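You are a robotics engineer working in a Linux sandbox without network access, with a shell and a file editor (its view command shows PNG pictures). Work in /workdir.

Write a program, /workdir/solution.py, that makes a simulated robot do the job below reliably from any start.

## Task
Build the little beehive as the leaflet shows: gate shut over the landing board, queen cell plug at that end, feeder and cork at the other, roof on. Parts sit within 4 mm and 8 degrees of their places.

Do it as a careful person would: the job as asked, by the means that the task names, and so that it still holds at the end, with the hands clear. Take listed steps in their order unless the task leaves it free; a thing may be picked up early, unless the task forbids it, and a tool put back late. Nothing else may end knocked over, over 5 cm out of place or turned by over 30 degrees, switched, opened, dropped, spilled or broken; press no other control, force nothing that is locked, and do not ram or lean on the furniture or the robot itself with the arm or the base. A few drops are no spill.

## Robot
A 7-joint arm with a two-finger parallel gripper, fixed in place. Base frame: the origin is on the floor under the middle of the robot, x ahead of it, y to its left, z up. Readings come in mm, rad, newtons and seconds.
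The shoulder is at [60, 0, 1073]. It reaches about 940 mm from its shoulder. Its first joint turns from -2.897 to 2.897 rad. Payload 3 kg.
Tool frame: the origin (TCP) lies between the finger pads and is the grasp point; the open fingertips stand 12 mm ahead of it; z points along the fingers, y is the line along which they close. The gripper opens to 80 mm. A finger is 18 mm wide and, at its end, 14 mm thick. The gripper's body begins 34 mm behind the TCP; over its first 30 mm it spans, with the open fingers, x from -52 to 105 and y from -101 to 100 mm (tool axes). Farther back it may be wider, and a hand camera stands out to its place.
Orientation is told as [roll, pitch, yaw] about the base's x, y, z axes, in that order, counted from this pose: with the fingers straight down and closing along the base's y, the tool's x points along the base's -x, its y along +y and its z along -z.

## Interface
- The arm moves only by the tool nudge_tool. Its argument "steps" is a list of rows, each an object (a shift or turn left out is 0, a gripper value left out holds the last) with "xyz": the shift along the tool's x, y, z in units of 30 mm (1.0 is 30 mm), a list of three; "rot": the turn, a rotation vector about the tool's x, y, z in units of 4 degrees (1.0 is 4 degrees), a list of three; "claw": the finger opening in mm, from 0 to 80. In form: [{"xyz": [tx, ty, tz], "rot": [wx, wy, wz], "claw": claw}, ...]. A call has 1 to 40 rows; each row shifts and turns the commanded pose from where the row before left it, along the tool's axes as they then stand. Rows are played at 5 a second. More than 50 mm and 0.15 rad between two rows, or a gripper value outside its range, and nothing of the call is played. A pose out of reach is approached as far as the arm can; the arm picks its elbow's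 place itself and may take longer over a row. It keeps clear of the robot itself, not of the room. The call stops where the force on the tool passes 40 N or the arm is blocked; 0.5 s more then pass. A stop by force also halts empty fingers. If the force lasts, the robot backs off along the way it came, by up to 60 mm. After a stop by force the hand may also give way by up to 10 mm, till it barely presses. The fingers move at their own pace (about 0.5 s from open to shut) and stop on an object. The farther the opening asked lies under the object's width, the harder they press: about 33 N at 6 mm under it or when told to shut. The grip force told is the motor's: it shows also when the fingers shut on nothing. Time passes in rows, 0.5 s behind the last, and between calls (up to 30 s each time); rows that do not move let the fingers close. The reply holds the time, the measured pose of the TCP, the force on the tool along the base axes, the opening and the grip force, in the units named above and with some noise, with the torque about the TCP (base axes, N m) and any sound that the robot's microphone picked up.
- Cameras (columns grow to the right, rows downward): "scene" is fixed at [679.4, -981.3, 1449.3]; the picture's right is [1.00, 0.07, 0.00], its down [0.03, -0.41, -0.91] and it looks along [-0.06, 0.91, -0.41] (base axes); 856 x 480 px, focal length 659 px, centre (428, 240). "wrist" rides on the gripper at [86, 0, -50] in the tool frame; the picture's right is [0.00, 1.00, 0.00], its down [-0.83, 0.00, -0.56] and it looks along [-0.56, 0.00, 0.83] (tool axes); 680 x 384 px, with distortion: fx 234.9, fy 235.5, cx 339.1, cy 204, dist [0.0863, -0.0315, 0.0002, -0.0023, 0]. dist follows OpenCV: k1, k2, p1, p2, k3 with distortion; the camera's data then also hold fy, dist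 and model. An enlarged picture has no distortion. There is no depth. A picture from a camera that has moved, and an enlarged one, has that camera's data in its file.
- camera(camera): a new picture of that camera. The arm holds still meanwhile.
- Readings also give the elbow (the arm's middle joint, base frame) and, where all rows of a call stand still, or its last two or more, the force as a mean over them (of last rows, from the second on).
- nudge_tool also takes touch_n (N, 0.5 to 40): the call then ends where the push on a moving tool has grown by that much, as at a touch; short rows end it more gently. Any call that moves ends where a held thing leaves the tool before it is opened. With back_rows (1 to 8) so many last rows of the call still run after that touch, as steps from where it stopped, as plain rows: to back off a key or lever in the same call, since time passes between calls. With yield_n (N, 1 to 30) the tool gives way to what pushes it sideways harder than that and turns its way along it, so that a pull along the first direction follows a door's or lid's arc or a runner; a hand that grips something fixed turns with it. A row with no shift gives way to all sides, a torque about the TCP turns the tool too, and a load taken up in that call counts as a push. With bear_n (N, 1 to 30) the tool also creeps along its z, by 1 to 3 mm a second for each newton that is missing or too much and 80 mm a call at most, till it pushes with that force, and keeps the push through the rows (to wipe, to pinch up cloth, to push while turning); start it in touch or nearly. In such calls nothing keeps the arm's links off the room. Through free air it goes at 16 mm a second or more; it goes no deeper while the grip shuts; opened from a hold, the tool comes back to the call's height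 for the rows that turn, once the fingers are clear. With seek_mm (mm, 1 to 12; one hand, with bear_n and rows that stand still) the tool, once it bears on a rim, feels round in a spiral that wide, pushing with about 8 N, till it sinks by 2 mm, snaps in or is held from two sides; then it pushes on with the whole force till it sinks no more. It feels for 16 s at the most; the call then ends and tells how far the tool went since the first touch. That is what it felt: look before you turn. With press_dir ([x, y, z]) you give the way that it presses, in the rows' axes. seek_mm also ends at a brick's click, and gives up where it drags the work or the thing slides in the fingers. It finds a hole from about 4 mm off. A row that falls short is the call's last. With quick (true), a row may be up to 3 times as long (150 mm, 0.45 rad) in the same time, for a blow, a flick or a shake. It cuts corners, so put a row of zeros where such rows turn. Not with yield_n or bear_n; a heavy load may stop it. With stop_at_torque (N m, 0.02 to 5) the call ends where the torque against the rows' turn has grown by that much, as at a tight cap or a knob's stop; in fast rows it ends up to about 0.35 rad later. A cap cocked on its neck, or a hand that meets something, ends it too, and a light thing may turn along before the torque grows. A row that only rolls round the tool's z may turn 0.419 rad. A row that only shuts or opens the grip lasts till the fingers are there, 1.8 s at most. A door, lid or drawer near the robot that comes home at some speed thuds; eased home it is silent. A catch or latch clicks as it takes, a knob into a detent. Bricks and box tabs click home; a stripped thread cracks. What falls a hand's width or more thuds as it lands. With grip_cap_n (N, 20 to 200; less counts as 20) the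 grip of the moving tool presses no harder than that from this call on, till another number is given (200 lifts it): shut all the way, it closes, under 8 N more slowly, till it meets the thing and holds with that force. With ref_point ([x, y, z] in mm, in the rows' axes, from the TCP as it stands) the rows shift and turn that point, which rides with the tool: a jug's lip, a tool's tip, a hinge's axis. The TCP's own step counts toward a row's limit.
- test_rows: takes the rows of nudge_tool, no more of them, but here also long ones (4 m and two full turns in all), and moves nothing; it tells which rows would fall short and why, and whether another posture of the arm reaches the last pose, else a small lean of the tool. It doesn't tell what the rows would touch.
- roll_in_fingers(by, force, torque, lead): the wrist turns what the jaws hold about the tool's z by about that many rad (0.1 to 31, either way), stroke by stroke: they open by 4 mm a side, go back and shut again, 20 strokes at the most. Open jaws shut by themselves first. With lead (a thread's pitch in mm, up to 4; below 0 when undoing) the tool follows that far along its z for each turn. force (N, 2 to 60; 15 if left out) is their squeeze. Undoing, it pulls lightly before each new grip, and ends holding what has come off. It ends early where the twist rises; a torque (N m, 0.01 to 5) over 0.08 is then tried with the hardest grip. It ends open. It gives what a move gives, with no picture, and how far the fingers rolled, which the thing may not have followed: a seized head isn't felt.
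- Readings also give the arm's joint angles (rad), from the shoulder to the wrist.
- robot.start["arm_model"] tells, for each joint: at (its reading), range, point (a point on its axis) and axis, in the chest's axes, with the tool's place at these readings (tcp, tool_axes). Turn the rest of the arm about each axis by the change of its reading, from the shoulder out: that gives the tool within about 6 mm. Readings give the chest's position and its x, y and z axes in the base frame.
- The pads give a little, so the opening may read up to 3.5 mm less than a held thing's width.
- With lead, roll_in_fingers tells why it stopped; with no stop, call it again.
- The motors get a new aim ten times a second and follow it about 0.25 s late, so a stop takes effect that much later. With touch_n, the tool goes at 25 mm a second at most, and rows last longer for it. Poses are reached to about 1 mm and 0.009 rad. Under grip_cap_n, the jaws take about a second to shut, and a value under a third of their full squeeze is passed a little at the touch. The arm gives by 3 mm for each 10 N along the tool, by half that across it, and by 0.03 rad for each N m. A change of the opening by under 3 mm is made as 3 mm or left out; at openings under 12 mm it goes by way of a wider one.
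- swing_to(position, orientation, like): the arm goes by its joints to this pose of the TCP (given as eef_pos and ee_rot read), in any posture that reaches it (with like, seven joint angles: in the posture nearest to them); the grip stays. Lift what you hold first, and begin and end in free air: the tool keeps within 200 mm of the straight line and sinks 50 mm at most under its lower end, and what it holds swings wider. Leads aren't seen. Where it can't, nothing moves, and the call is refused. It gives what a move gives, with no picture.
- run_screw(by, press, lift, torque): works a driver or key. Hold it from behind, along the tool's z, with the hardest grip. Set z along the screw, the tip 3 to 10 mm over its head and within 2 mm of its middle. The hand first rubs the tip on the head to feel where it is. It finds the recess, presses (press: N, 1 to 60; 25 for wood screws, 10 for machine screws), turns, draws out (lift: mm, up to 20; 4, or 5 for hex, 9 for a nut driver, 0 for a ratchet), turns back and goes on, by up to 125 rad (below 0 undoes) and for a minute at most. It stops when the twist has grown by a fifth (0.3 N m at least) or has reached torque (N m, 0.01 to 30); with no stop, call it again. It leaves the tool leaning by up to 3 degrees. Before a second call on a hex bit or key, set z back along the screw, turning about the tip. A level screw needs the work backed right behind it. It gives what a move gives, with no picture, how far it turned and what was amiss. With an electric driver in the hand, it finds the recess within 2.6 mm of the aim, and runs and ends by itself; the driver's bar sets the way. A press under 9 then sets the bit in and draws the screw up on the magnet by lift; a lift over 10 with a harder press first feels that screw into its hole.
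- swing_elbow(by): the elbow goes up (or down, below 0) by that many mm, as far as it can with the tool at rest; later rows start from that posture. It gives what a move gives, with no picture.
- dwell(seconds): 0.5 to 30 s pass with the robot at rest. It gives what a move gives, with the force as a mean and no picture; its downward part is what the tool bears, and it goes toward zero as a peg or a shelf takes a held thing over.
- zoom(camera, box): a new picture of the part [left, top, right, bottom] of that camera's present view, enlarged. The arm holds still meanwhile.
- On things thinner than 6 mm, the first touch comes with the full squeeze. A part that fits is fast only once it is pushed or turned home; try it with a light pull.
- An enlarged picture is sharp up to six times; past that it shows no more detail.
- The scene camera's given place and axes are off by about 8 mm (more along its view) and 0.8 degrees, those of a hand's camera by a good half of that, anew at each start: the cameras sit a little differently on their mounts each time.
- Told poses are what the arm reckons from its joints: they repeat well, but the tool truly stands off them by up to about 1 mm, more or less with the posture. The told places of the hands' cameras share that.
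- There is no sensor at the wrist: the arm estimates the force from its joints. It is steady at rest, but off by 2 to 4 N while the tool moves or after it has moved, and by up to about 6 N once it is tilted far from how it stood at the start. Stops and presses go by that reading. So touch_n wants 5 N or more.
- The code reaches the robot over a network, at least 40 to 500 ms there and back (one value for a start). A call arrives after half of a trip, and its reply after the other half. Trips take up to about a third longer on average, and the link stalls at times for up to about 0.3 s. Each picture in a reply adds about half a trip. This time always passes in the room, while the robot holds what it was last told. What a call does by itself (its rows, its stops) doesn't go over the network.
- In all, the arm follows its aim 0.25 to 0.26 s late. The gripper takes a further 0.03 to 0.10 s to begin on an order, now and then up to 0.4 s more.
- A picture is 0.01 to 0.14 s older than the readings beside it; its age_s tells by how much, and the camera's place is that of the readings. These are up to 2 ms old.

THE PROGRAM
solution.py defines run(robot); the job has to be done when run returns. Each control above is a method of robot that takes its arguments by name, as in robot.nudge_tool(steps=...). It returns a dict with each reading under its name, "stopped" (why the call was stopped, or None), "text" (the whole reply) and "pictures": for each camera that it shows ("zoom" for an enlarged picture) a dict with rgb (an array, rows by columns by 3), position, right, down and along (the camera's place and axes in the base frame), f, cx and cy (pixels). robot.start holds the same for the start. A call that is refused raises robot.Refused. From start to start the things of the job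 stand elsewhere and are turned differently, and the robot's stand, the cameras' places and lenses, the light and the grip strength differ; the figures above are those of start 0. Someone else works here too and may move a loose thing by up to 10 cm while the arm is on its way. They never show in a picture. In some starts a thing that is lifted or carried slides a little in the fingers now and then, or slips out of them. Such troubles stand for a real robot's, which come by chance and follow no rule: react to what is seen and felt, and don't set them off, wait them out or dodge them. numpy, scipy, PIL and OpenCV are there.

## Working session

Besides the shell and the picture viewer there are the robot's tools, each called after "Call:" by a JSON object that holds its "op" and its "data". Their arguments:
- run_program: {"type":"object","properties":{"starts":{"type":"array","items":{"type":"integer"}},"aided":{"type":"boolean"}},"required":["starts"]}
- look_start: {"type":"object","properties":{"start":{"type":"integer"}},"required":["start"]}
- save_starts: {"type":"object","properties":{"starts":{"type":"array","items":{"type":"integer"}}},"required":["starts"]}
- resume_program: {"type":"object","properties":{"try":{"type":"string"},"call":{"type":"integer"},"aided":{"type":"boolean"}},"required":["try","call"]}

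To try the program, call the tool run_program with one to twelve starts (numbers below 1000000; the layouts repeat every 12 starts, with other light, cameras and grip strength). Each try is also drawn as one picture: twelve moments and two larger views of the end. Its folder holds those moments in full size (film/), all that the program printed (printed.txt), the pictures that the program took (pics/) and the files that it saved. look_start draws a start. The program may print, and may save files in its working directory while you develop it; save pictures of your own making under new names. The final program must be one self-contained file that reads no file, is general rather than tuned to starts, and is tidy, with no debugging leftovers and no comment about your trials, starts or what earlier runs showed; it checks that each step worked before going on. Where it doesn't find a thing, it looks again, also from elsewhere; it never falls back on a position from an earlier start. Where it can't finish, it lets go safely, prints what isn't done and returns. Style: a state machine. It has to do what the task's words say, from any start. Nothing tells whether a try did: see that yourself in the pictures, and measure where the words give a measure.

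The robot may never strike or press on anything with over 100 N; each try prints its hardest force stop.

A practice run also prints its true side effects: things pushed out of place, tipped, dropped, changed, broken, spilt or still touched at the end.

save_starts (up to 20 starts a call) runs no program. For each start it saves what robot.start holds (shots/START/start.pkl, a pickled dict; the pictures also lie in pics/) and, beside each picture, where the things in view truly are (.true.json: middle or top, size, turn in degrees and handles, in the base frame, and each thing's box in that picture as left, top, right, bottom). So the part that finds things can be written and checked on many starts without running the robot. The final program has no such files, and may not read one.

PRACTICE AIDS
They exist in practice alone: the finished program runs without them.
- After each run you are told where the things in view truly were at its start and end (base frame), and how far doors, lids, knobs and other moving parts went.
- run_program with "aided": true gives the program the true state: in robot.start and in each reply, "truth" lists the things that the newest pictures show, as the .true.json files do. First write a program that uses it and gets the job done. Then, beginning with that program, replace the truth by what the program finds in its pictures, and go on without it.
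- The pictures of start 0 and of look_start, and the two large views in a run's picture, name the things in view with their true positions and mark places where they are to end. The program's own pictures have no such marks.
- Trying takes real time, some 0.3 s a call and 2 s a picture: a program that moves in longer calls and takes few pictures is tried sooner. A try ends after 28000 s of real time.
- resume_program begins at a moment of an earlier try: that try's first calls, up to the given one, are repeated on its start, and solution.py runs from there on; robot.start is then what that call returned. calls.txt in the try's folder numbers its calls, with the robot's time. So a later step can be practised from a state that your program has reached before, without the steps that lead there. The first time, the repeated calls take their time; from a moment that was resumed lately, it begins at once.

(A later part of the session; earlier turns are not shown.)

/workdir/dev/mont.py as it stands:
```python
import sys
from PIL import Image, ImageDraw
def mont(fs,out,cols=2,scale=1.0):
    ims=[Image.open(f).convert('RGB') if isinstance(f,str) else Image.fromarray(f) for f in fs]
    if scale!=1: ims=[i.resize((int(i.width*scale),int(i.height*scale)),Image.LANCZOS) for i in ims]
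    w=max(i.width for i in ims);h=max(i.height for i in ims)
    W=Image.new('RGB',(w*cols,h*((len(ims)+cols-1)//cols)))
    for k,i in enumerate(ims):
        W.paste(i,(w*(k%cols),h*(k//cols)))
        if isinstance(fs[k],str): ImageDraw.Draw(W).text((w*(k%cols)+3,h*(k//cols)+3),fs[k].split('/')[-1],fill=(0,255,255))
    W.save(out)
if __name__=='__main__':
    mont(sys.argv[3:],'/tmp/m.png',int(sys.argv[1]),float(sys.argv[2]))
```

Call:
{"op": "run_program", "data": {"starts": [12,13,14,15,16,17,18,19], "aided": true}}

```text
start 12: the program ran to its end; ended at 2442 s after 1126 calls; force stops 1, the hardest at 40 N; side effects: none; picture: runs/028_start12/film.png
truly, at the start (base frame, mm): hive floor middle [561.0, 330.0, 816.0], turned 138.0 degrees; notched side wall middle [385.0, 442.0, 790.0], turned -45.0 degrees; notched side wall middle [435.0, 491.0, 790.0], turned -45.0 degrees; blue end wall middle [484.0, 541.0, 804.0], turned -45.0 degrees; entrance wall middle [322.0, 378.0, 804.0], turned -45.0 degrees; wax frame middle [212.0, 516.0, 782.0], turned -45.0 degrees; wax frame middle [258.0, 562.0, 782.0], turned -45.0 degrees; wax frame middle [304.0, 608.0, 782.0], turned -45.0 degrees; red feeder middle [578.0, 576.0, 782.0], turned 152.0 degrees; entrance gate middle [546.0, 170.0, 758.0], turned 125.0 degrees; cover board middle [752.0, 325.0, 748.0], turned 49.0 degrees; cover board middle [733.0, 103.0, 748.0], turned -43.0 degrees; cork stopper middle [697.0, 4.0, 773.0], turned -45.0 degrees; hive roof middle [891.0, 187.0, 766.0], turned -114.0 degrees
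truly, at the end (base frame, mm): hive floor middle [566.0, 333.0, 816.0], turned 138.0 degrees; notched side wall middle [507.0, 366.0, 814.0], turned -132.0 degrees; notched side wall middle [604.0, 278.0, 814.0], turned -132.0 degrees; blue end wall middle [506.0, 266.0, 828.0], turned -42.0 degrees; entrance wall middle [608.0, 381.0, 828.0], turned 138.0 degrees; wax frame middle [586.0, 357.0, 820.0], turned -42.0 degrees; wax frame middle [566.0, 334.0, 820.0], turned -42.0 degrees; wax frame middle [545.0, 311.0, 820.0], turned -42.0 degrees; red feeder middle [525.0, 289.0, 820.0], turned 138.0 degrees; entrance gate middle [607.0, 129.0, 752.0], turned 124.0 degrees; cover board middle [535.0, 301.0, 864.0], turned 138.0 degrees; cover board middle [576.0, 345.0, 864.0], turned -42.0 degrees; queen cell plug middle [600.0, 50.0, 750.0], turned 137.0 degrees; cork stopper middle [534.0, 306.0, 883.0], turned -51.0 degrees; hive roof middle [891.0, 187.0, 766.0], turned -114.0 degrees; leaflet middle [789.0, 600.0, 873.0], turned -50.0 degrees
The hive is built.

start 13: the program ran to its end; ended at 2200 s after 1028 calls; force stops 0; side effects: none; picture: runs/028_start13/film.png
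truly, at the start (base frame, mm): hive floor middle [546.0, 502.0, 816.0], turned 133.0 degrees; notched side wall middle [315.0, 513.0, 790.0], turned -45.0 degrees; notched side wall middle [364.0, 562.0, 790.0], turned -45.0 degrees; blue end wall middle [414.0, 612.0, 804.0], turned -45.0 degrees; entrance wall middle [251.0, 449.0, 804.0], turned -45.0 degrees; wax frame middle [141.0, 587.0, 782.0], turned -45.0 degrees; wax frame middle [187.0, 633.0, 782.0], turned -45.0 degrees; wax frame middle [233.0, 679.0, 782.0], turned -45.0 degrees; red feeder middle [361.0, 796.0, 782.0], turned 46.0 degrees; entrance gate middle [422.0, 303.0, 745.0], turned 102.0 degrees; cover board middle [604.0, 321.0, 748.0], turned 12.0 degrees; cover board middle [713.0, 121.0, 748.0], turned -25.0 degrees; queen cell plug middle [504.0, 255.0, 750.0], turned -117.0 degrees; cork stopper middle [626.0, 74.0, 773.0], turned -45.0 degrees; hive roof middle [890.0, 319.0, 766.0], turned -120.0 degrees
truly, at the end (base frame, mm): hive floor middle [547.0, 503.0, 816.0], turned 133.0 degrees; notched side wall middle [491.0, 541.0, 814.0], turned -137.0 degrees; notched side wall middle [581.0, 445.0, 814.0], turned 43.0 degrees; blue end wall middle [482.0, 442.0, 828.0], turned -47.0 degrees; entrance wall middle [593.0, 546.0, 828.0], turned 133.0 degrees; cover board middle [558.0, 514.0, 864.0], turned 133.0 degrees; cover board middle [515.0, 474.0, 864.0], turned 133.0 degrees; queen cell plug middle [559.0, 514.0, 865.0], turned -144.0 degrees; cork stopper middle [625.0, 75.0, 761.0], turned -33.0 degrees; hive roof middle [890.0, 319.0, 766.0], turned -120.0 degrees
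The hive is built.

start 14: the program ran to its end; ended at 1608 s after 937 calls; force stops 0; side effects: none; picture: runs/028_start14/film.png
truly, at the start (base frame, mm): hive floor middle [491.0, 392.0, 816.0], turned 125.0 degrees; notched side wall middle [315.0, 513.0, 790.0], turned -45.0 degrees; notched side wall middle [364.0, 562.0, 790.0], turned -45.0 degrees; blue end wall middle [414.0, 612.0, 804.0], turned -45.0 degrees; entrance wall middle [251.0, 449.0, 804.0], turned -45.0 degrees; wax frame middle [141.0, 587.0, 782.0], turned -45.0 degrees; wax frame middle [187.0, 633.0, 782.0], turned -45.0 degrees; wax frame middle [233.0, 679.0, 782.0], turned -45.0 degrees; red feeder middle [367.0, 839.0, 782.0], turned 175.0 degrees; entrance gate middle [410.0, 208.0, 745.0], turned -123.0 degrees; cover board middle [629.0, 274.0, 748.0], turned -144.0 degrees; cover board middle [680.0, 106.0, 748.0], turned 138.0 degrees; queen cell plug middle [497.0, 175.0, 750.0], turned 105.0 degrees; cork stopper middle [626.0, 74.0, 773.0], turned -45.0 degrees; hive roof middle [836.0, 241.0, 766.0], turned 42.0 degrees
truly, at the end (base frame, mm): hive floor middle [493.0, 395.0, 816.0], turned 126.0 degrees; notched side wall middle [519.0, 333.0, 814.0], turned -144.0 degrees; blue end wall middle [421.0, 343.0, 828.0], turned -54.0 degrees; cover board middle [457.0, 368.0, 864.0], turned -54.0 degrees; cover board middle [502.0, 403.0, 864.0], turned 126.0 degrees; hive roof middle [481.0, 387.0, 897.0], turned 126.0 degrees; leaflet middle [631.0, 637.0, 873.0], turned -55.0 degrees
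The hive is built.

start 15: the program ran to its end; ended at 2194 s after 1004 calls; force stops 0; side effects: none; picture: runs/028_start15/film.png
truly, at the start (base frame, mm): hive floor middle [593.0, 309.0, 816.0], turned -43.0 degrees; notched side wall middle [421.0, 407.0, 790.0], turned -45.0 degrees; notched side wall middle [470.0, 456.0, 790.0], turned -45.0 degrees; blue end wall middle [520.0, 506.0, 804.0], turned -45.0 degrees; entrance wall middle [357.0, 343.0, 804.0], turned -45.0 degrees; wax frame middle [247.0, 481.0, 782.0], turned -45.0 degrees; wax frame middle [293.0, 527.0, 782.0], turned -45.0 degrees; wax frame middle [339.0, 573.0, 782.0], turned -45.0 degrees; red feeder middle [521.0, 683.0, 782.0], turned -63.0 degrees; entrance gate middle [676.0, 123.0, 745.0], turned 54.0 degrees; cover board middle [780.0, 259.0, 748.0], turned 47.0 degrees; cover board middle [817.0, 43.0, 748.0], turned -52.0 degrees; queen cell plug middle [534.0, 156.0, 750.0], turned 77.0 degrees; cork stopper middle [732.0, -32.0, 773.0], turned -45.0 degrees; hive roof middle [917.0, 177.0, 766.0], turned -54.0 degrees
truly, at the end (base frame, mm): hive floor middle [592.0, 307.0, 816.0], turned -43.0 degrees; notched side wall middle [650.0, 273.0, 814.0], turned -133.0 degrees; notched side wall middle [554.0, 363.0, 814.0], turned -133.0 degrees; blue end wall middle [652.0, 372.0, 828.0], turned 137.0 degrees; entrance wall middle [549.0, 261.0, 828.0], turned -43.0 degrees; wax frame middle [612.0, 329.0, 820.0], turned -43.0 degrees; entrance gate middle [639.0, 67.0, 750.0], turned 172.0 degrees; cover board middle [622.0, 339.0, 864.0], turned 137.0 degrees; cover board middle [582.0, 296.0, 864.0], turned -43.0 degrees; queen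 cell plug middle [582.0, 296.0, 865.0], turned 79.0 degrees; cork stopper middle [622.0, 340.0, 875.0], turned 128.0 degrees; hive roof middle [919.0, 176.0, 766.0], turned -53.0 degrees; leaflet middle [822.0, 552.0, 873.0], turned -44.0 degrees
The hive is built.

start 16: the program ran to its end; ended at 1900 s after 855 calls; force stops 0; side effects: hive gate on the floor; picture: runs/028_start16/film.png
truly, at the start (base frame, mm): hive floor middle [522.0, 311.0, 816.0], turned -43.0 degrees; notched side wall middle [385.0, 442.0, 790.0], turned -45.0 degrees; notched side wall middle [435.0, 491.0, 790.0], turned -45.0 degrees; blue end wall middle [484.0, 541.0, 804.0], turned -45.0 degrees; entrance wall middle [322.0, 378.0, 804.0], turned -45.0 degrees; wax frame middle [212.0, 516.0, 782.0], turned -45.0 degrees; wax frame middle [258.0, 562.0, 782.0], turned -45.0 degrees; wax frame middle [304.0, 608.0, 782.0], turned -45.0 degrees; red feeder middle [389.0, 726.0, 782.0], turned 120.0 degrees; entrance gate middle [552.0, 142.0, 785.0], turned -45.0 degrees; cover board middle [693.0, 244.0, 748.0], turned 40.0 degrees; cover board middle [758.0, 42.0, 748.0], turned -37.0 degrees; queen cell plug middle [578.0, 189.0, 750.0], turned -175.0 degrees; cork stopper middle [697.0, 4.0, 773.0], turned -45.0 degrees; hive roof middle [924.0, 161.0, 766.0], turned -60.0 degrees
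truly, at the end (base frame, mm): hive floor middle [521.0, 310.0, 816.0], turned -43.0 degrees; notched side wall middle [579.0, 275.0, 814.0], turned -133.0 degrees; notched side wall middle [483.0, 365.0, 814.0], turned 47.0 degrees; blue end wall middle [582.0, 375.0, 828.0], turned -43.0 degrees; entrance wall middle [478.0, 263.0, 828.0], turned -43.0 degrees; wax frame middle [542.0, 332.0, 820.0], turned -43.0 degrees; cover board middle [511.0, 299.0, 864.0], turned -43.0 degrees; cover board middle [552.0, 341.0, 864.0], turned -43.0 degrees; queen cell plug middle [511.0, 299.0, 865.0], turned 119.0 degrees; cork stopper middle [552.0, 341.0, 875.0], turned 4.0 degrees; hive roof middle [924.0, 161.0, 766.0], turned -60.0 degrees; leaflet middle [766.0, 556.0, 873.0], turned -55.0 degrees
The hive is built.

start 17: the program ran to its end; ended at 1559 s after 813 calls; force stops 0; side effects: none; picture: runs/028_start17/film.png
truly, at the start (base frame, mm): hive floor middle [471.0, 363.0, 816.0], turned -46.0 degrees; notched side wall middle [350.0, 477.0, 790.0], turned -45.0 degrees; notched side wall middle [400.0, 527.0, 790.0], turned -45.0 degrees; blue end wall middle [449.0, 576.0, 804.0], turned -45.0 degrees; entrance wall middle [286.0, 414.0, 804.0], turned -45.0 degrees; wax frame middle [177.0, 552.0, 782.0], turned -45.0 degrees; wax frame middle [223.0, 598.0, 782.0], turned -45.0 degrees; wax frame middle [269.0, 643.0, 782.0], turned -45.0 degrees; red feeder middle [381.0, 735.0, 782.0], turned -171.0 degrees; entrance gate middle [589.0, 206.0, 745.0], turned 115.0 degrees; cover board middle [630.0, 315.0, 748.0], turned 58.0 degrees; cover board middle [688.0, 156.0, 748.0], turned -45.0 degrees; queen cell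 plug middle [575.0, 85.0, 750.0], turned -136.0 degrees; cork stopper middle [661.0, 39.0, 773.0], turned -45.0 degrees; hive roof middle [905.0, 221.0, 766.0], turned 21.0 degrees
truly, at the end (base frame, mm): hive floor middle [470.0, 361.0, 816.0], turned -46.0 degrees; notched side wall middle [526.0, 324.0, 814.0], turned -136.0 degrees; notched side wall middle [435.0, 419.0, 814.0], turned 44.0 degrees; blue end wall middle [535.0, 423.0, 828.0], turned -46.0 degrees; entrance wall middle [424.0, 318.0, 828.0], turned -46.0 degrees; wax frame middle [469.0, 360.0, 820.0], turned -46.0 degrees; wax frame middle [492.0, 381.0, 820.0], turned -46.0 degrees; red feeder middle [419.0, 743.0, 750.0], turned 138.0 degrees; entrance gate middle [415.0, 310.0, 809.0], turned -46.0 degrees; cover board middle [502.0, 391.0, 864.0], turned 134.0 degrees; cover board middle [459.0, 350.0, 864.0], turned -46.0 degrees; queen cell plug middle [596.0, 232.0, 761.0], turned 169.0 degrees; cork stopper middle [502.0, 391.0, 875.0], turned 11.0 degrees; hive roof middle [905.0, 221.0, 766.0], turned 21.0 degrees; leaflet middle [678.0, 597.0, 873.0], turned -43.0 degrees
The hive is built.

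start 18: the program ran to its end; ended at 1880 s after 884 calls; force stops 0; side effects: none; picture: runs/028_start18/film.png
truly, at the start (base frame, mm): hive floor middle [538.0, 376.0, 816.0], turned -39.0 degrees; notched side wall middle [385.0, 513.0, 790.0], turned -45.0 degrees; notched side wall middle [435.0, 562.0, 790.0], turned -45.0 degrees; blue end wall middle [484.0, 612.0, 804.0], turned -45.0 degrees; entrance wall middle [322.0, 449.0, 804.0], turned -45.0 degrees; wax frame middle [212.0, 587.0, 782.0], turned -45.0 degrees; wax frame middle [258.0, 633.0, 782.0], turned -45.0 degrees; wax frame middle [304.0, 679.0, 782.0], turned -45.0 degrees; red feeder middle [400.0, 771.0, 782.0], turned -179.0 degrees; entrance gate middle [449.0, 237.0, 745.0], turned 88.0 degrees; cover board middle [674.0, 297.0, 748.0], turned 48.0 degrees; cover board middle [762.0, 104.0, 748.0], turned -45.0 degrees; queen cell plug middle [609.0, 148.0, 750.0], turned -95.0 degrees; cork stopper middle [697.0, 74.0, 773.0], turned -45.0 degrees; hive roof middle [851.0, 246.0, 766.0], turned 45.0 degrees
truly, at the end (base frame, mm): hive floor middle [537.0, 376.0, 816.0], turned -40.0 degrees; notched side wall middle [597.0, 345.0, 814.0], turned -130.0 degrees; notched side wall middle [496.0, 429.0, 814.0], turned -130.0 degrees; blue end wall middle [594.0, 443.0, 828.0], turned -40.0 degrees; entrance wall middle [496.0, 327.0, 828.0], turned -40.0 degrees; red feeder middle [452.0, 860.0, 750.0], turned 146.0 degrees; entrance gate middle [449.0, 245.0, 743.0], turned 132.0 degrees; cover board middle [566.0, 410.0, 864.0], turned 140.0 degrees; cover board middle [527.0, 365.0, 864.0], turned 140.0 degrees; queen cell plug middle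 [528.0, 365.0, 865.0], turned -38.0 degrees; cork stopper middle [566.0, 411.0, 875.0], turned -21.0 degrees; hive roof middle [851.0, 246.0, 766.0], turned 45.0 degrees; leaflet middle [885.0, 557.0, 873.0], turned -50.0 degrees
The hive is built.

start 19: the program ran to its end; ended at 3073 s after 1498 calls; force stops 2, the hardest at 42 N; side effects: none; picture: runs/028_start19/film.png
truly, at the start (base frame, mm): hive floor middle [576.0, 298.0, 816.0], turned -61.0 degrees; notched side wall middle [421.0, 407.0, 790.0], turned -45.0 degrees; notched side wall middle [470.0, 456.0, 790.0], turned -45.0 degrees; blue end wall middle [520.0, 506.0, 804.0], turned -45.0 degrees; entrance wall middle [357.0, 343.0, 804.0], turned -45.0 degrees; wax frame middle [247.0, 481.0, 782.0], turned -45.0 degrees; wax frame middle [293.0, 527.0, 782.0], turned -45.0 degrees; wax frame middle [339.0, 573.0, 782.0], turned -45.0 degrees; red feeder middle [420.0, 707.0, 782.0], turned -109.0 degrees; entrance gate middle [433.0, 188.0, 745.0], turned -115.0 degrees; cover board middle [708.0, 199.0, 748.0], turned 47.0 degrees; cover board middle [754.0, 49.0, 748.0], turned -58.0 degrees; queen cell plug middle [560.0, 97.0, 750.0], turned -119.0 degrees; cork stopper middle [732.0, -32.0, 773.0], turned -45.0 degrees; hive roof middle [907.0, 164.0, 766.0], turned 156.0 degrees
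truly, at the end (base frame, mm): hive floor middle [573.0, 296.0, 816.0], turned -61.0 degrees; notched side wall middle [618.0, 246.0, 814.0], turned 29.0 degrees; notched side wall middle [555.0, 361.0, 814.0], turned -151.0 degrees; blue end wall middle [651.0, 339.0, 828.0], turned -61.0 degrees; entrance wall middle [517.0, 264.0, 828.0], turned -61.0 degrees; wax frame middle [547.0, 281.0, 820.0], turned -61.0 degrees; entrance gate middle [556.0, 264.0, 882.0], turned -143.0 degrees; cover board middle [613.0, 319.0, 864.0], turned 119.0 degrees; cover board middle [562.0, 291.0, 864.0], turned -61.0 degrees; queen cell plug middle [639.0, 179.0, 750.0], turned 0.0 degrees; cork stopper middle [741.0, -15.0, 750.0], turned 133.0 degrees; hive roof middle [962.0, 125.0, 766.0], turned 157.0 degrees; leaflet middle [763.0, 546.0, 873.0], turned -31.0 degrees
The hive is built.
```

```bash
cd /workdir; W=420 ./inj 028
```

```text
== 028_start12 [1125 3315s] S
  [179] gate 0 of 21 low 63 >found[557 164 757] up [-0.07 0.98 -0.17] >drag >drag >drag !239:gate is not where it was >found[795 182 754] up [-0.32 0.95 -0.01] !266:gate is not where it was >found[793 478 751] up [0.11 0.99 -0 ] !292:there is no grip on gate >found[793 479 749] up [0.12 0.99 0 ] !317:there is no grip on gate **GIVEUP
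  [368] second frame 0 of 18 low 63 >found[255 565 782] up [0 -0 1] >place OK
  [458] feeder 4 of 15 low 177 >found[587 614 751] up [0 -1 -0.01] >drag >drag >drag >stage >place >found[367 307 761] up [-0.01 0.97 0.25] >drag >stage >stage >place >shove OK
  [703] first cover 3 of 15 low 149 >found[732 109 748] up [0 0 1] >place >shove OK
  [844] queen cell plug 2 of 6 low 102 >found[599 51 750] up [-0 1 -0] >stage !876:plug is not where it was >found[599 51 750] up [0 1 -0] >stage !906:plug is not where it was >found[599 51 750] up [-0 1 -0] >stage !939:plug is not where it was **GIVEUP
  [955] cork 3 of 17 low 176 >found[658 -45 746] up [0 0.26 0.96] >place !1074:arm did not arrive (stopped in row >found[533 307 883] up [-0 0.02 -1 ] !1099:there is no grip on cork >found[533 307 883] up [0 0.01 -1 ] !1124:there is no grip on cork **GIVEUP
== 028_start13 [1027 2855s] S
  [171] gate 0 of 12 low 63 >found[417 309 744] up [-0.01 0.97 0.23] >stage >place OK
  [302] second frame 6 of 18 low 177 >found[238 640 800] up [-0 -0 1] >place OK
  [395] feeder 0 of 18 low 63 >found[312 843 749] up [-0 -1 0] >stage >place >shove OK
  [490] first cover 4 of 24 low 176 >found[606 320 748] up [0 0 1] >place >shove OK
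  [599] queen cell plug 3 of 6 low 125 >found[455 269 748] up [0 0.97 0.23] >place OK
  [669] cork 2 of 20 low 148 !757:cork is not in sight !854:cork is not in sight !948:cork is not in sight !1026:cork is not in sight **GIVEUP
== 028_start14 [936 2113s] ST
  [187] gate 2 of 32 low 119 >found[360 328 744] up [0.01 0.97 0.23] >place OK
  [332] third frame 4 of 19 low 176 >found[234 678 782] up [0 -0.01 1 ] >place OK
  [395] feeder 2 of 10 low 72 >found[381 820 781] up [-0 0.01 1 ] >stage >place >shove OK
  [486] first cover 6 of 18 low 177 >found[659 158 748] up [0 0 1] >place >shove OK
  [599] queen cell plug 1 of 6 low 81 >found[499 176 748] up [-0 0.97 0.24] >drag >place >place OK
  [784] cork 2 of 17 low 146 >found[625 74 772] up [0 0 1] >place OK
  [856] roof 2 of 19 low 120 >found[830 244 765] up [-0 0 1] >place !883:roof is not where it was >found[881 197 765] up [-0 0 1] >drag >place OK
== 028_start15 [1003 2702s] S
  [169] gate 2 of 30 low 119 >found[837 145 754] up [-0.31 0.95 0 ] !197:gate is not where it was >found[846 423 753] up [0.52 0.85 0.01] !222:there is no grip on gate >found[692 565 752] up [0.4 0.91 0 ] >drag !259:gate is not where it was >found[675 670 856] up [-0.24 0.51 -0.83] !284:there is no grip on gate **GIVEUP
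  [293] NOMINAL !293:first frame slipped out of fingers >found[248 479 782] up [0 0 1] >place >shove OK
  [359] second frame 4 of 18 low 176 >found[265 483 765] up [0 1 -0] >place OK
  [422] NOMINAL !422:arm did not arrive (stopped in row !422:third frame slipped out of fingers >found[266 482 765] up [0 1 -0] >stage >place OK
  [507] feeder 2 of 18 low 118 >found[505 697 782] up [-0 0.01 1 ] >place >shove OK
  [625] second cover 5 of 21 low 176 >found[743 186 748] up [-0 0 1] >place OK
  [689] queen cell plug 0 of 18 low 64 >found[528 157 748] up [-0 0.97 0.24] >drag >drag >drag >stage !753:plug is not where it was >found[515 122 750] up [0 1 -0] >stage >place OK
  [843] cork 0 of 15 low 65 >found[742 -41 781] up [-0 0.58 0.81] !925:cork is not where it was >found[743 -42 780] up [-0 1 0.05] >stage >place OK
== 028_start16 [854 2365s] ST
  [160] gate 4 of 11 low 177 >found[839 198 755] up [-0.16 0.99 -0.01] !189:there is no grip on gate >found[871 80 752] up [-0.41 0.91 -0 ] !283:there is no grip on gate >found[867 88 753] up [-0.37 0.93 0 ] !309:there is no grip on gate >found[844 126 752] up [-0.43 0.9 0 ] !334:there is no grip on gate **GIVEUP
  [344] first frame 1 of 18 low 92 >found[211 514 782] up [0 -0 1] >place >shove OK
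  [480] feeder 2 of 20 low 120 >found[391 725 782] up [-0 0 1] >place >shove OK
  [551] first cover 2 of 12 low 120 >found[692 245 747] up [0 -0.01 1 ] >stage >place >shove OK
  [680] queen cell plug 4 of 16 low 176 >found[607 140 749] up [-0 0.99 0.13] >drag >stage >place OK
  [794] cork 5 of 15 low 103 >found[666 144 751] up [-0 0.02 1 ] >place OK
== 028_start17 [812 2205s] ST
  [163] gate 0 of 16 low 44 >found[584 214 744] up [0.01 0.97 0.23] >stage >place OK
  [299] second frame 3 of 18 low 149 >found[221 599 782] up [-0 0 1] >place OK
  [394] feeder 6 of 18 low 176 >found[419 742 749] up [0 -1 -0.01] !416:there is no grip on feeder >found[419 742 749] up [-0 -1 -0] !436:there is no grip on feeder >found[419 743 749] up [0 -1 0] !457:there is no grip on feeder >found[419 743 749] up [0.01 -1 0 ] !477:there is no grip on feeder **GIVEUP
  [536] second cover 0 of 18 low 64 >found[643 256 748] up [0 -0 1] >place OK
  [599] queen cell plug 5 of 12 low 103 >found[595 232 761] up [0 0 -1] !638:there is no grip on queen cell plu >found[595 232 761] up [0 0 -1] !674:there is no grip on queen cell plu >found[595 232 761] up [0 0 -1] !700:there is no grip on queen cell plu >found[595 232 761] up [0 0 -1] !736:there is no grip on queen cell plu **GIVEUP
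  [752] cork 3 of 15 low 86 >found[645 122 751] up [0 0.01 1 ] >place OK
== 028_start18 [883 2482s] ST
  [163] gate 5 of 18 low 176 >found[889 435 759] up [-0.59 0.81 -0 ] !252:there is no grip on gate >found[890 439 756] up [-0.57 0.81 0.08] !277:there is no grip on gate >found[841 483 758] up [0.43 -0.9 -0 ] !302:there is no grip on gate >found[892 437 756] up [0.61 0.79 0 ] !338:there is no grip on gate **GIVEUP
  [419] third frame 1 of 18 low 92 >found[304 681 782] up [0 -0 1] >place OK
  [484] feeder 3 of 48 low 147 >found[453 861 750] up [-0 -1 -0] !506:there is no grip on feeder >found[453 860 751] up [0 -1 0.01] !526:there is no grip on feeder >found[453 860 751] up [0.01 -1 0.02] !547:there is no grip on feeder >found[453 861 750] up [0 -1 0.02] !567:there is no grip on feeder **GIVEUP
  [627] second cover 0 of 21 low 64 >found[720 395 748] up [0 -0 1] >place OK
  [691] queen cell plug 3 of 31 low 149 >found[631 157 748] up [0 0.97 0.24] >drag !730:plug is not where it was >found[629 173 750] up [0 1 -0] >stage >place OK
  [820] cork 2 of 20 low 147 >found[697 74 773] up [-0 -0 1] >place OK
== 028_start19 [1497 4773s] S
  [161] gate 5 of 18 low 177 >found[544 163 749] up [0 -1 0] >drag >drag >drag >stage >stage !269:gate does not go in >found[755 50 765] up [0.01 -1 0 ] >drag !316:roof is not where it was >found[755 50 765] up [0.01 -1 0 ] >drag !350:roof is not where it was >found[755 50 765] up [0.01 -1 0 ] >drag !381:roof is not where it was **GIVEUP
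  [419] first frame 6 of 18 low 177 >found[290 469 800] up [0 -0 1] >place >shove OK
  [539] feeder 2 of 22 low 120 >found[416 784 749] up [-0.01 -1 0 ] >stage >place >shove OK
  [634] first cover 6 of 17 low 177 >found[738 91 748] up [-0 0 1] >place >shove OK
  [777] queen cell plug 0 of 26 low 64 >found[575 73 747] up [-0 0.97 0.24] >place !866:arm did not arrive (stopped in row >found[663 187 749] up [0 1 0.01] >place !1017:queen cell plug does not go in >found[644 183 749] up [0 1 -0] >place !1182:queen cell plug does not go in **GIVEUP
  [1210] cork 1 of 17 low 117 !1286:cork is not in sight !1358:cork is not in sight !1419:cork is not in sight >found[583 219 763] up [0 0.99 -0.15] !1496:there is no grip on cork **GIVEUP
```

```bash
cd /workdir; W=200 ./lgs 028_start18 "INJECT gate" 16; echo; W=200 ./lgs 028_start15 "INJECT gate" 12; echo;  W=200 ./lgs 028_start12 "INJECT gate" 34
```

```text
[163 399s] INJECT gate 5 of 18 low 176
[165 400s] SETBACK injected
[165 400s] STATE recover gate
[165 400s] SETBACK the gate slipped out of the fingers
[165 400s] STATE recover gate
[186 498s] refind gate [459. 253. 747.] (np.float64(0.75), array([450., 245., 743.]), array([0.04, 0.95, 0.31]))
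[196 548s] refind gate [581. 223. 786.] (np.float64(0.3), array([632., 297., 777.]), array([0.92, -0.33, -0.2 ]))
[206 596s] refind gate [624. 66. 787.] (np.float64(0.58), array([688., 86., 758.]), array([-0.1 , 0.99, 0. ]))
[235 724s] refind gate [450. 245. 744.] (np.float64(0.77), array([450., 245., 742.]), array([0.03, 0.95, 0.31]))
[247 787s] refind gate [832. 416. 771.] (np.float64(1.07), array([889., 435., 759.]), array([-0.59, 0.81, -0. ]))
[247 787s] refound gate [889. 435. 759.] up [-0.59 0.81 -0. ]
[252 799s] sight gate 1.1 [0.03 -0.34 0.65 -0.02 -0.03 -0.57]
[252 799s] STATE drag gate
[252 800s] SETBACK there is no grip on the gate
[252 800s] STATE recover gate
[272 874s] refind gate [863. 469. 752.] (np.float64(1.05), array([890., 439., 756.]), array([-0.57, 0.81, 0.08]))

[169 451s] INJECT gate 2 of 30 low 119
[171 452s] SETBACK injected
[171 452s] STATE recover gate
[171 452s] SETBACK the gate slipped out of the fingers
[171 452s] STATE recover gate
[192 558s] refind gate [827. 166. 758.] (np.float64(1.12), array([837., 145., 754.]), array([-0.31, 0.95, 0. ]))
[192 558s] refound gate [837. 145. 754.] up [-0.31 0.95 0. ]
[197 572s] sight gate 0.45 [1.39 -0.54 -0.85 0.06 -0.02 0.86]
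[197 572s] SETBACK the gate is not where it was
[197 572s] STATE recover gate
[217 664s] refind gate [915. 378. 770.] (np.float64(0.8), array([846., 423., 753.]), array([0.52, 0.85, 0.01]))
[217 664s] refound gate [846. 423. 753.] up [0.52 0.85 0.01]

[179 544s] INJECT gate 0 of 21 low 63
[181 545s] SETBACK injected
[181 545s] STATE recover gate
[181 545s] SETBACK the gate slipped out of the fingers
[181 545s] STATE recover gate
[201 627s] refind gate [557. 164. 759.] (np.float64(1.11), array([557., 164., 757.]), array([-0.07, 0.98, -0.17]))
[201 627s] refound gate [557. 164. 757.] up [-0.07 0.98 -0.17]
[206 639s] sight gate 1.1 [0.14 -0.81 0.19 -0.09 0.06 0.93]
[206 639s] STATE drag gate
[206 681s] drag gate [17.25 533.29 782.27 0. -0.17 46.01] [5.32 -10.19 0. ]
[209 693s] sight gate 0.71 [-2.92 1.41 -1.09 0.98 0.56 3.24]
[217 700s] sight gate 1.05 [1.79 -1.18 2.11 -0.13 -1.14 -1.54]
[217 700s] dragged [5.32 -5.96 -0.66] [-0.13 -1.14 -1.54]
[217 752s] STATE drag gate
[217 792s] drag gate [16.41 539.59 781.41 0. -0.09 60.71] [46.33 -15.3 0. ]
[220 809s] sight gate 0.74 [-1.53 -0.35 0.47 0. -0.22 3.38]
[223 813s] stop: stopped in row 12: the force on the tool passed its limit at 40 N (the readings are from after the stop); the commanded pose is now the measured one [2.2 -1.7 0.5]
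[228 817s] sight gate 1.18 [-2.05 -10.35 4.86 -5.67 2.67 3.89]
[228 817s] dragged [33.29 -9.5 -8.18] [-5.67 2.67 3.89]
[228 818s] STATE drag gate
[228 824s] drag gate [14.77 564.99 777.69 0. -0.09 -29.46] [5.41 -10.15 0. ]
[231 829s] sight gate 0.94 [-1.26 -0.1 -0.61 0.54 0.9 2.12]
[239 836s] sight gate 0.45 [-24.09 3.22 -1.39 0.27 3.63 -0.18]
[239 836s] SETBACK the gate is not where it was
[239 836s] STATE recover gate
[260 908s] refind gate [772. 202. 811.] (np.float64(0.93), array([795., 182., 754.]), array([-0.32, 0.95, -0.01]))
[260 908s] refound gate [795. 182. 754.] up [-0.32 0.95 -0.01]
[266 923s] sight gate 0.43 [1.05 -1.07 0.1 -0.76 -0.6 0.74]
[266 923s] SETBACK the gate is not where it was
[266 923s] STATE recover gate
[287 1000s] refind gate [823. 427. 771.] (np.float64(0.95), array([793., 478., 751.]), array([0.11, 0.99, -0. ]))
[287 1000s] refound gate [793. 478. 751.] up [0.11 0.99 -0. ]
[292 1013s] sight gate 0.93 [0.55 -0.63 -0.26 0.11 0.02 0.42]
[292 1013s] STATE drag gate
```

```bash
cd /workdir; ls runs/028_start15 | grep -E "refind|v19" | head; python3 dev/mont.py 3 0.42 runs/028_start15/v192_refind_gate.jpg runs/028_start18/v247_refind_gate.jpg runs/028_start12/v260_refind_gate.jpg runs/028_start12/v287_refind_gate.jpg runs/028_start12/v201_refind_gate.jpg runs/028_start12/v239_sight_gate.jpg
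```

```text
v192_refind_gate.jpg
v197_sight_gate.jpg
v217_refind_gate.jpg
v242_refind_gate.jpg
v279_refind_gate.jpg
v313_refind_frame.jpg
v381_refind_frame.jpg
v442_refind_frame.jpg
v529_refind_feeder.jpg
v648_refind_cover.jpg
```

View /tmp/m.png

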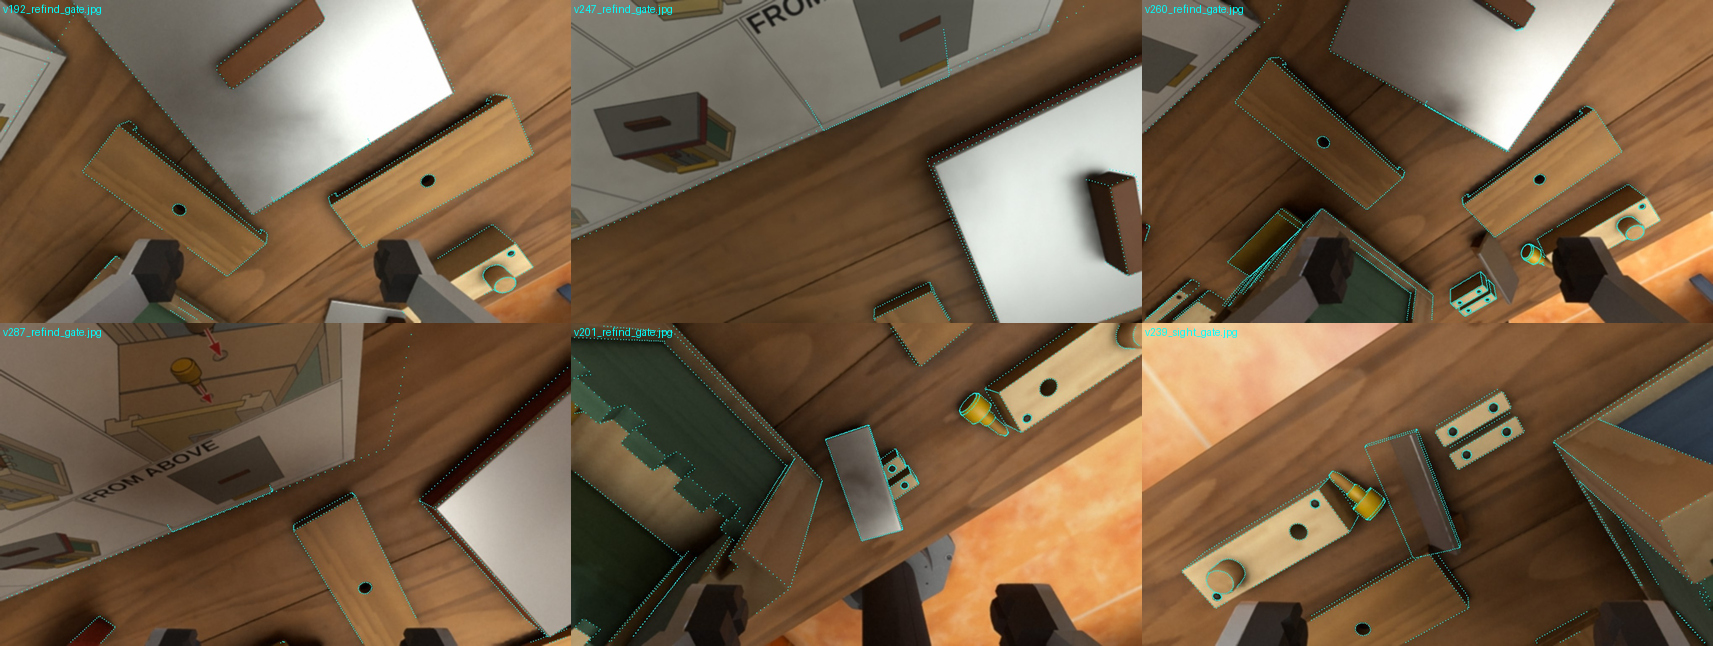

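```bash
cd /workdir; W=170 ./lgs 028_start12 "refound plug" 9; echo; W=170 ./lgs 028_start12 "refound cork" 22; echo; W=170 ./lgs 028_start15 "refound cork" 8; ls runs/028_start12 | grep -E "v(87|106|107|109)"; ls runs/028_start17 | grep -E "v6[0-3]";ls runs/028_start15 | grep -E "v9[12]|v75"
```

```text
[828 2524s] refound plug [623. 76. 750.] up [0. 1. -0.01]
[834 2536s] sight plug 0.74 [-0. 0.07 -0.06 -0.35 -0.11 0.16]
[835 2546s] route hold [0. 4.5 -7. -0. 127.28 -127.28] tool polar [7.68 567.82 754.91 0. 0. 144.7 ] berth None [13.2 622.4 754.9 0. 0. 106.8]
[835 2546s] STATE grasp queen cell plug
[839 2549s] sight plug 0.68 [-0.53 0.16 0.12 -0.22 -0.38 -0.2 ]
[842 2552s] gap 41.0
[844 2555s] INJECT queen cell plug 2 of 6 low 102
[846 2557s] SETBACK injected
[846 2557s] STATE recover queen cell plug

[1051 3147s] refound cork [658. -45. 746.] up [0. 0.26 0.96]
[1057 3161s] sight cork 0.8 [-0.27 -0.07 0.2 -0.14 0.35 1.45]
[1058 3163s] route hold [0. 0. 15. 127.28 127.28 -0. ] tool polar [-4.04 602.07 763.78 -0.19 0.18 46.19] berth cover [32.41 563.13 886.96 -0. -0. 45.51]
[1058 3163s] STATE grasp cork
[1062 3165s] sight cork 0.76 [-0.01 -2.77 -7.83 -0.57 2.75 -0.34]
[1065 3168s] gap 18.6
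[1068 3174s] confirm hive 0.77 [-0.05 0.24 -0.02]
[1071 3177s] SLID
[1071 3177s] line 50 miss [0.61 3.45] [0.56 3.84 -2.45 -7.48 -0.17 0.29] merit 0.44 grip [5.78 0.66 3.02 -0.16 -7.7 -0.15] anchor 0.91 [0.24 -0.13 -0.2 ]
[1073 3179s] line 50 miss [0.43 0.28] [-0.41 0.16 -1.08 -2.98 -0.19 0.29] merit 0.45 grip [5.71 0.6 3.38 -0.35 -9.29 -0.28] anchor 0.90 [-0.1 0.05 0.02]
[1074 3181s] stop: stopped in row 3: the held thing left the tool; the commanded pose is now the measured one [4.1 0. 4.6]
[1074 3181s] SETBACK the arm did not arrive (stopped in row 3: the held thing left the tool; the commanded pose is now the measured one)
[1074 3181s] STATE recover cork
[1074 3181s] SETBACK the cork slipped out of the fingers
[1074 3181s] STATE recover cork
[1094 3236s] refind cork [533. 307. 883.] (np.float64(0.79), array([533., 307., 883.]), array([-0. , 0.02, -1. ]))
[1094 3236s] refound cork [533. 307. 883.] up [-0. 0.02 -1. ]
[1099 3248s] sight cork 0.96 [0.12 -0.19 -0.4 0.38 0.13 -0.72]
[1099 3248s] STATE drag cork
[1099 3248s] SETBACK there is no grip on the cork
[1099 3248s] STATE recover cork
[1119 3304s] refind cork [533. 307. 883.] (np.float64(0.82), array([533., 307., 883.]), array([0. , 0.01, -1. ]))

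[919 2533s] refound cork [742. -41. 781.] up [-0. 0.58 0.81]
[925 2549s] sight cork 0.6 [-0.09 -0. -0.03 0. -0.02 -0.02]
[925 2549s] SETBACK the cork is not where it was
[925 2549s] STATE recover cork
[946 2607s] refind cork [744. -42. 777.] (np.float64(0.98), array([743., -42., 780.]), array([-0. , 1. , 0.05]))
[946 2607s] refound cork [743. -42. 780.] up [-0. 1. 0.05]
[952 2621s] sight cork 1.13 [0.07 0.15 0.14 0.44 -0.76 -0.02]
[953 2634s] route hold [0. 6.35 11.35 54.34 -54.34 77.6 ] tool polar [-3.96 690.66 786.89 -0.26 -0.3 138.86] berth None [-3.62 762.74 757.11 -0.35 -0.02 93.62]
v1062_sight_cork.jpg
v106_sight_entrance.jpg
v1071_line_cork.jpg
v1073_line_cork.jpg
v1094_refind_cork.jpg
v1099_sight_cork.jpg
v872_sight_plug.jpg
v876_sight_plug.jpg
v632_refind_plug.jpg
v638_sight_plug.jpg
v753_sight_plug.jpg
v919_refind_cork.jpg
v925_sight_cork.jpg
```

```bash
cd /workdir; W=170 ./lgs 028_start12 "INJECT queen" 16 | tail -11; python3 dev/mont.py 3 0.42 runs/028_start12/v872_sight_plug.jpg runs/028_start12/v876_sight_plug.jpg runs/028_start12/v1062_sight_cork.jpg runs/028_start12/v1071_line_cork.jpg runs/028_start17/v638_sight_plug.jpg runs/028_start15/v753_sight_plug.jpg runs/028_start15/v925_sight_cork.jpg runs/028_start19/v269*.jpg runs/028_start19/v316_sight_roof.jpg 2>&1 | tail -1; ls runs/028_start19 | grep -E "v2[56]|v31"
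```

```text
[866 2613s] refind plug [599. 51. 751.] (np.float64(0.95), array([599., 51., 750.]), array([-0., 1., -0.]))
[866 2613s] refound plug [599. 51. 750.] up [-0. 1. -0.]
[872 2627s] sight plug 0.99 [0.24 0.34 -0.1 0.3 -0.21 0.07]
[873 2644s] route hold [0. 4. 7. 69.28 -69.28 69.28] tool polar [4.45 530.81 754.43 0. -0.01 41.78] berth None [17.57 593.9 754.4 0. 0. 132.43]
[873 2644s] STATE grasp queen cell plug
[876 2646s] sight plug 0.58 [-0.25 0.01 0.81 -0.17 0.35 -0.24]
[876 2646s] SETBACK the plug is not where it was
[876 2646s] STATE recover queen cell plug
[897 2705s] refind plug [599. 51. 751.] (np.float64(0.95), array([599., 51., 750.]), array([0., 1., -0.]))
[897 2705s] refound plug [599. 51. 750.] up [0. 1. -0.]
[902 2717s] sight plug 1.01 [0.3 0.76 0.09 -0.09 -0.29 0.09]
FileNotFoundError: [Errno 2] No such file or directory: 'runs/028_start19/v269*.jpg'
v250_sight_gate.jpg
v258_line_gate.jpg
v260_line_gate.jpg
v262_line_gate.jpg
v264_line_gate.jpg
v266_line_gate.jpg
v313_sight_gate.jpg
v316_sight_roof.jpg
```

```bash
cd /workdir; python3 dev/mont.py 3 0.42 runs/028_start12/v872_sight_plug.jpg runs/028_start12/v876_sight_plug.jpg runs/028_start12/v1062_sight_cork.jpg runs/028_start12/v1071_line_cork.jpg runs/028_start17/v638_sight_plug.jpg runs/028_start15/v753_sight_plug.jpg runs/028_start15/v925_sight_cork.jpg runs/028_start19/v266_line_gate.jpg runs/028_start19/v316_sight_roof.jpg; grep -n -A12 "^\[258 " runs/028_start19/log.txt | sed 's/  */ /g' | cut -c1-200 | head -14
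```

```text
185:[258 873s] line 30 miss [0.9 2.43] [ 0.9 1.17 2.79 2.27 -0.27 -0.15] merit 0.85 grip [-0.96 -0.44 0.14 0.18 2.4 -0.01] anchor 0.00 [0. 0. 0.]
186-[260 875s] line 30 miss [0.27 0.73] [ 0.27 0.62 0.66 0.85 -0.25 0.04] merit 0.86 grip [-0.94 -0.31 0.13 0.03 2.51 -0.3 ] anchor 0.00 [0. 0. 0.]
187-[262 877s] line 30 miss [0.25 1.09] [-0.25 1.06 0.91 1.03 0.09 0.11] merit 0.80 grip [-0.87 -0.37 0.2 0.09 3.12 -0.21] anchor 0.00 [0. 0. 0.]
188-[264 879s] line 30 miss [0.33 0.67] [ 0.33 0.05 -0.47 0.45 -0.19 0.06] merit 0.79 grip [-1.33 -0.32 -0.24 0.02 3.23 -0.32] anchor 0.00 [0. 0. 0.]
189-[266 881s] line 30 miss [ 0.8 14.08] [ -0.79 -14.01 1.19 -9.82 0.51 0.17] merit 0.80 grip [ 1.06 -0.39 -2.55 0.3 -6.62 0.03] anchor 0.00 [0. 0. 0.]
190-[267 883s] stop: stopped in row 5: the force on the tool changed by as much as was asked; the commanded pose now lies on the row's line, as far along as the tool got [0.5 0.3 1.1]
191-[267 883s] off [ 48.02 607.67 816.11 0.03 0.57 -3.22] [ 11.43 0.35 -17.37 -0.02 0.04 0.02] [ 73. 102. 117.] [ 0.7 0.84 0.18 1.38 -0.1 1.5 0.11]
192-[267 883s] down (0, 0) height 17.8 [0.5 0.3 1.1]
193-[268 884s] stop: stopped in row 3: the force on the tool changed by as much as was asked; the commanded pose now lies on the row's line, as far along as the tool got [0.1 0.4 0.9]
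194-[268 884s] off [ 48.02 607.67 816.11 0.03 0.57 -3.22] [ 11.49 0.49 -17.21 -0.02 0.04 0.02] [ 73. 102. 117.] [ 0.7 0.84 0.18 1.38 -0.1 1.5 0.11]
195-[268 884s] down (0, 0) height 17.7 [0.1 0.4 0.9]
196-[269 885s] SETBACK the gate does not go in
197-[269 885s] STATE recover gate
```

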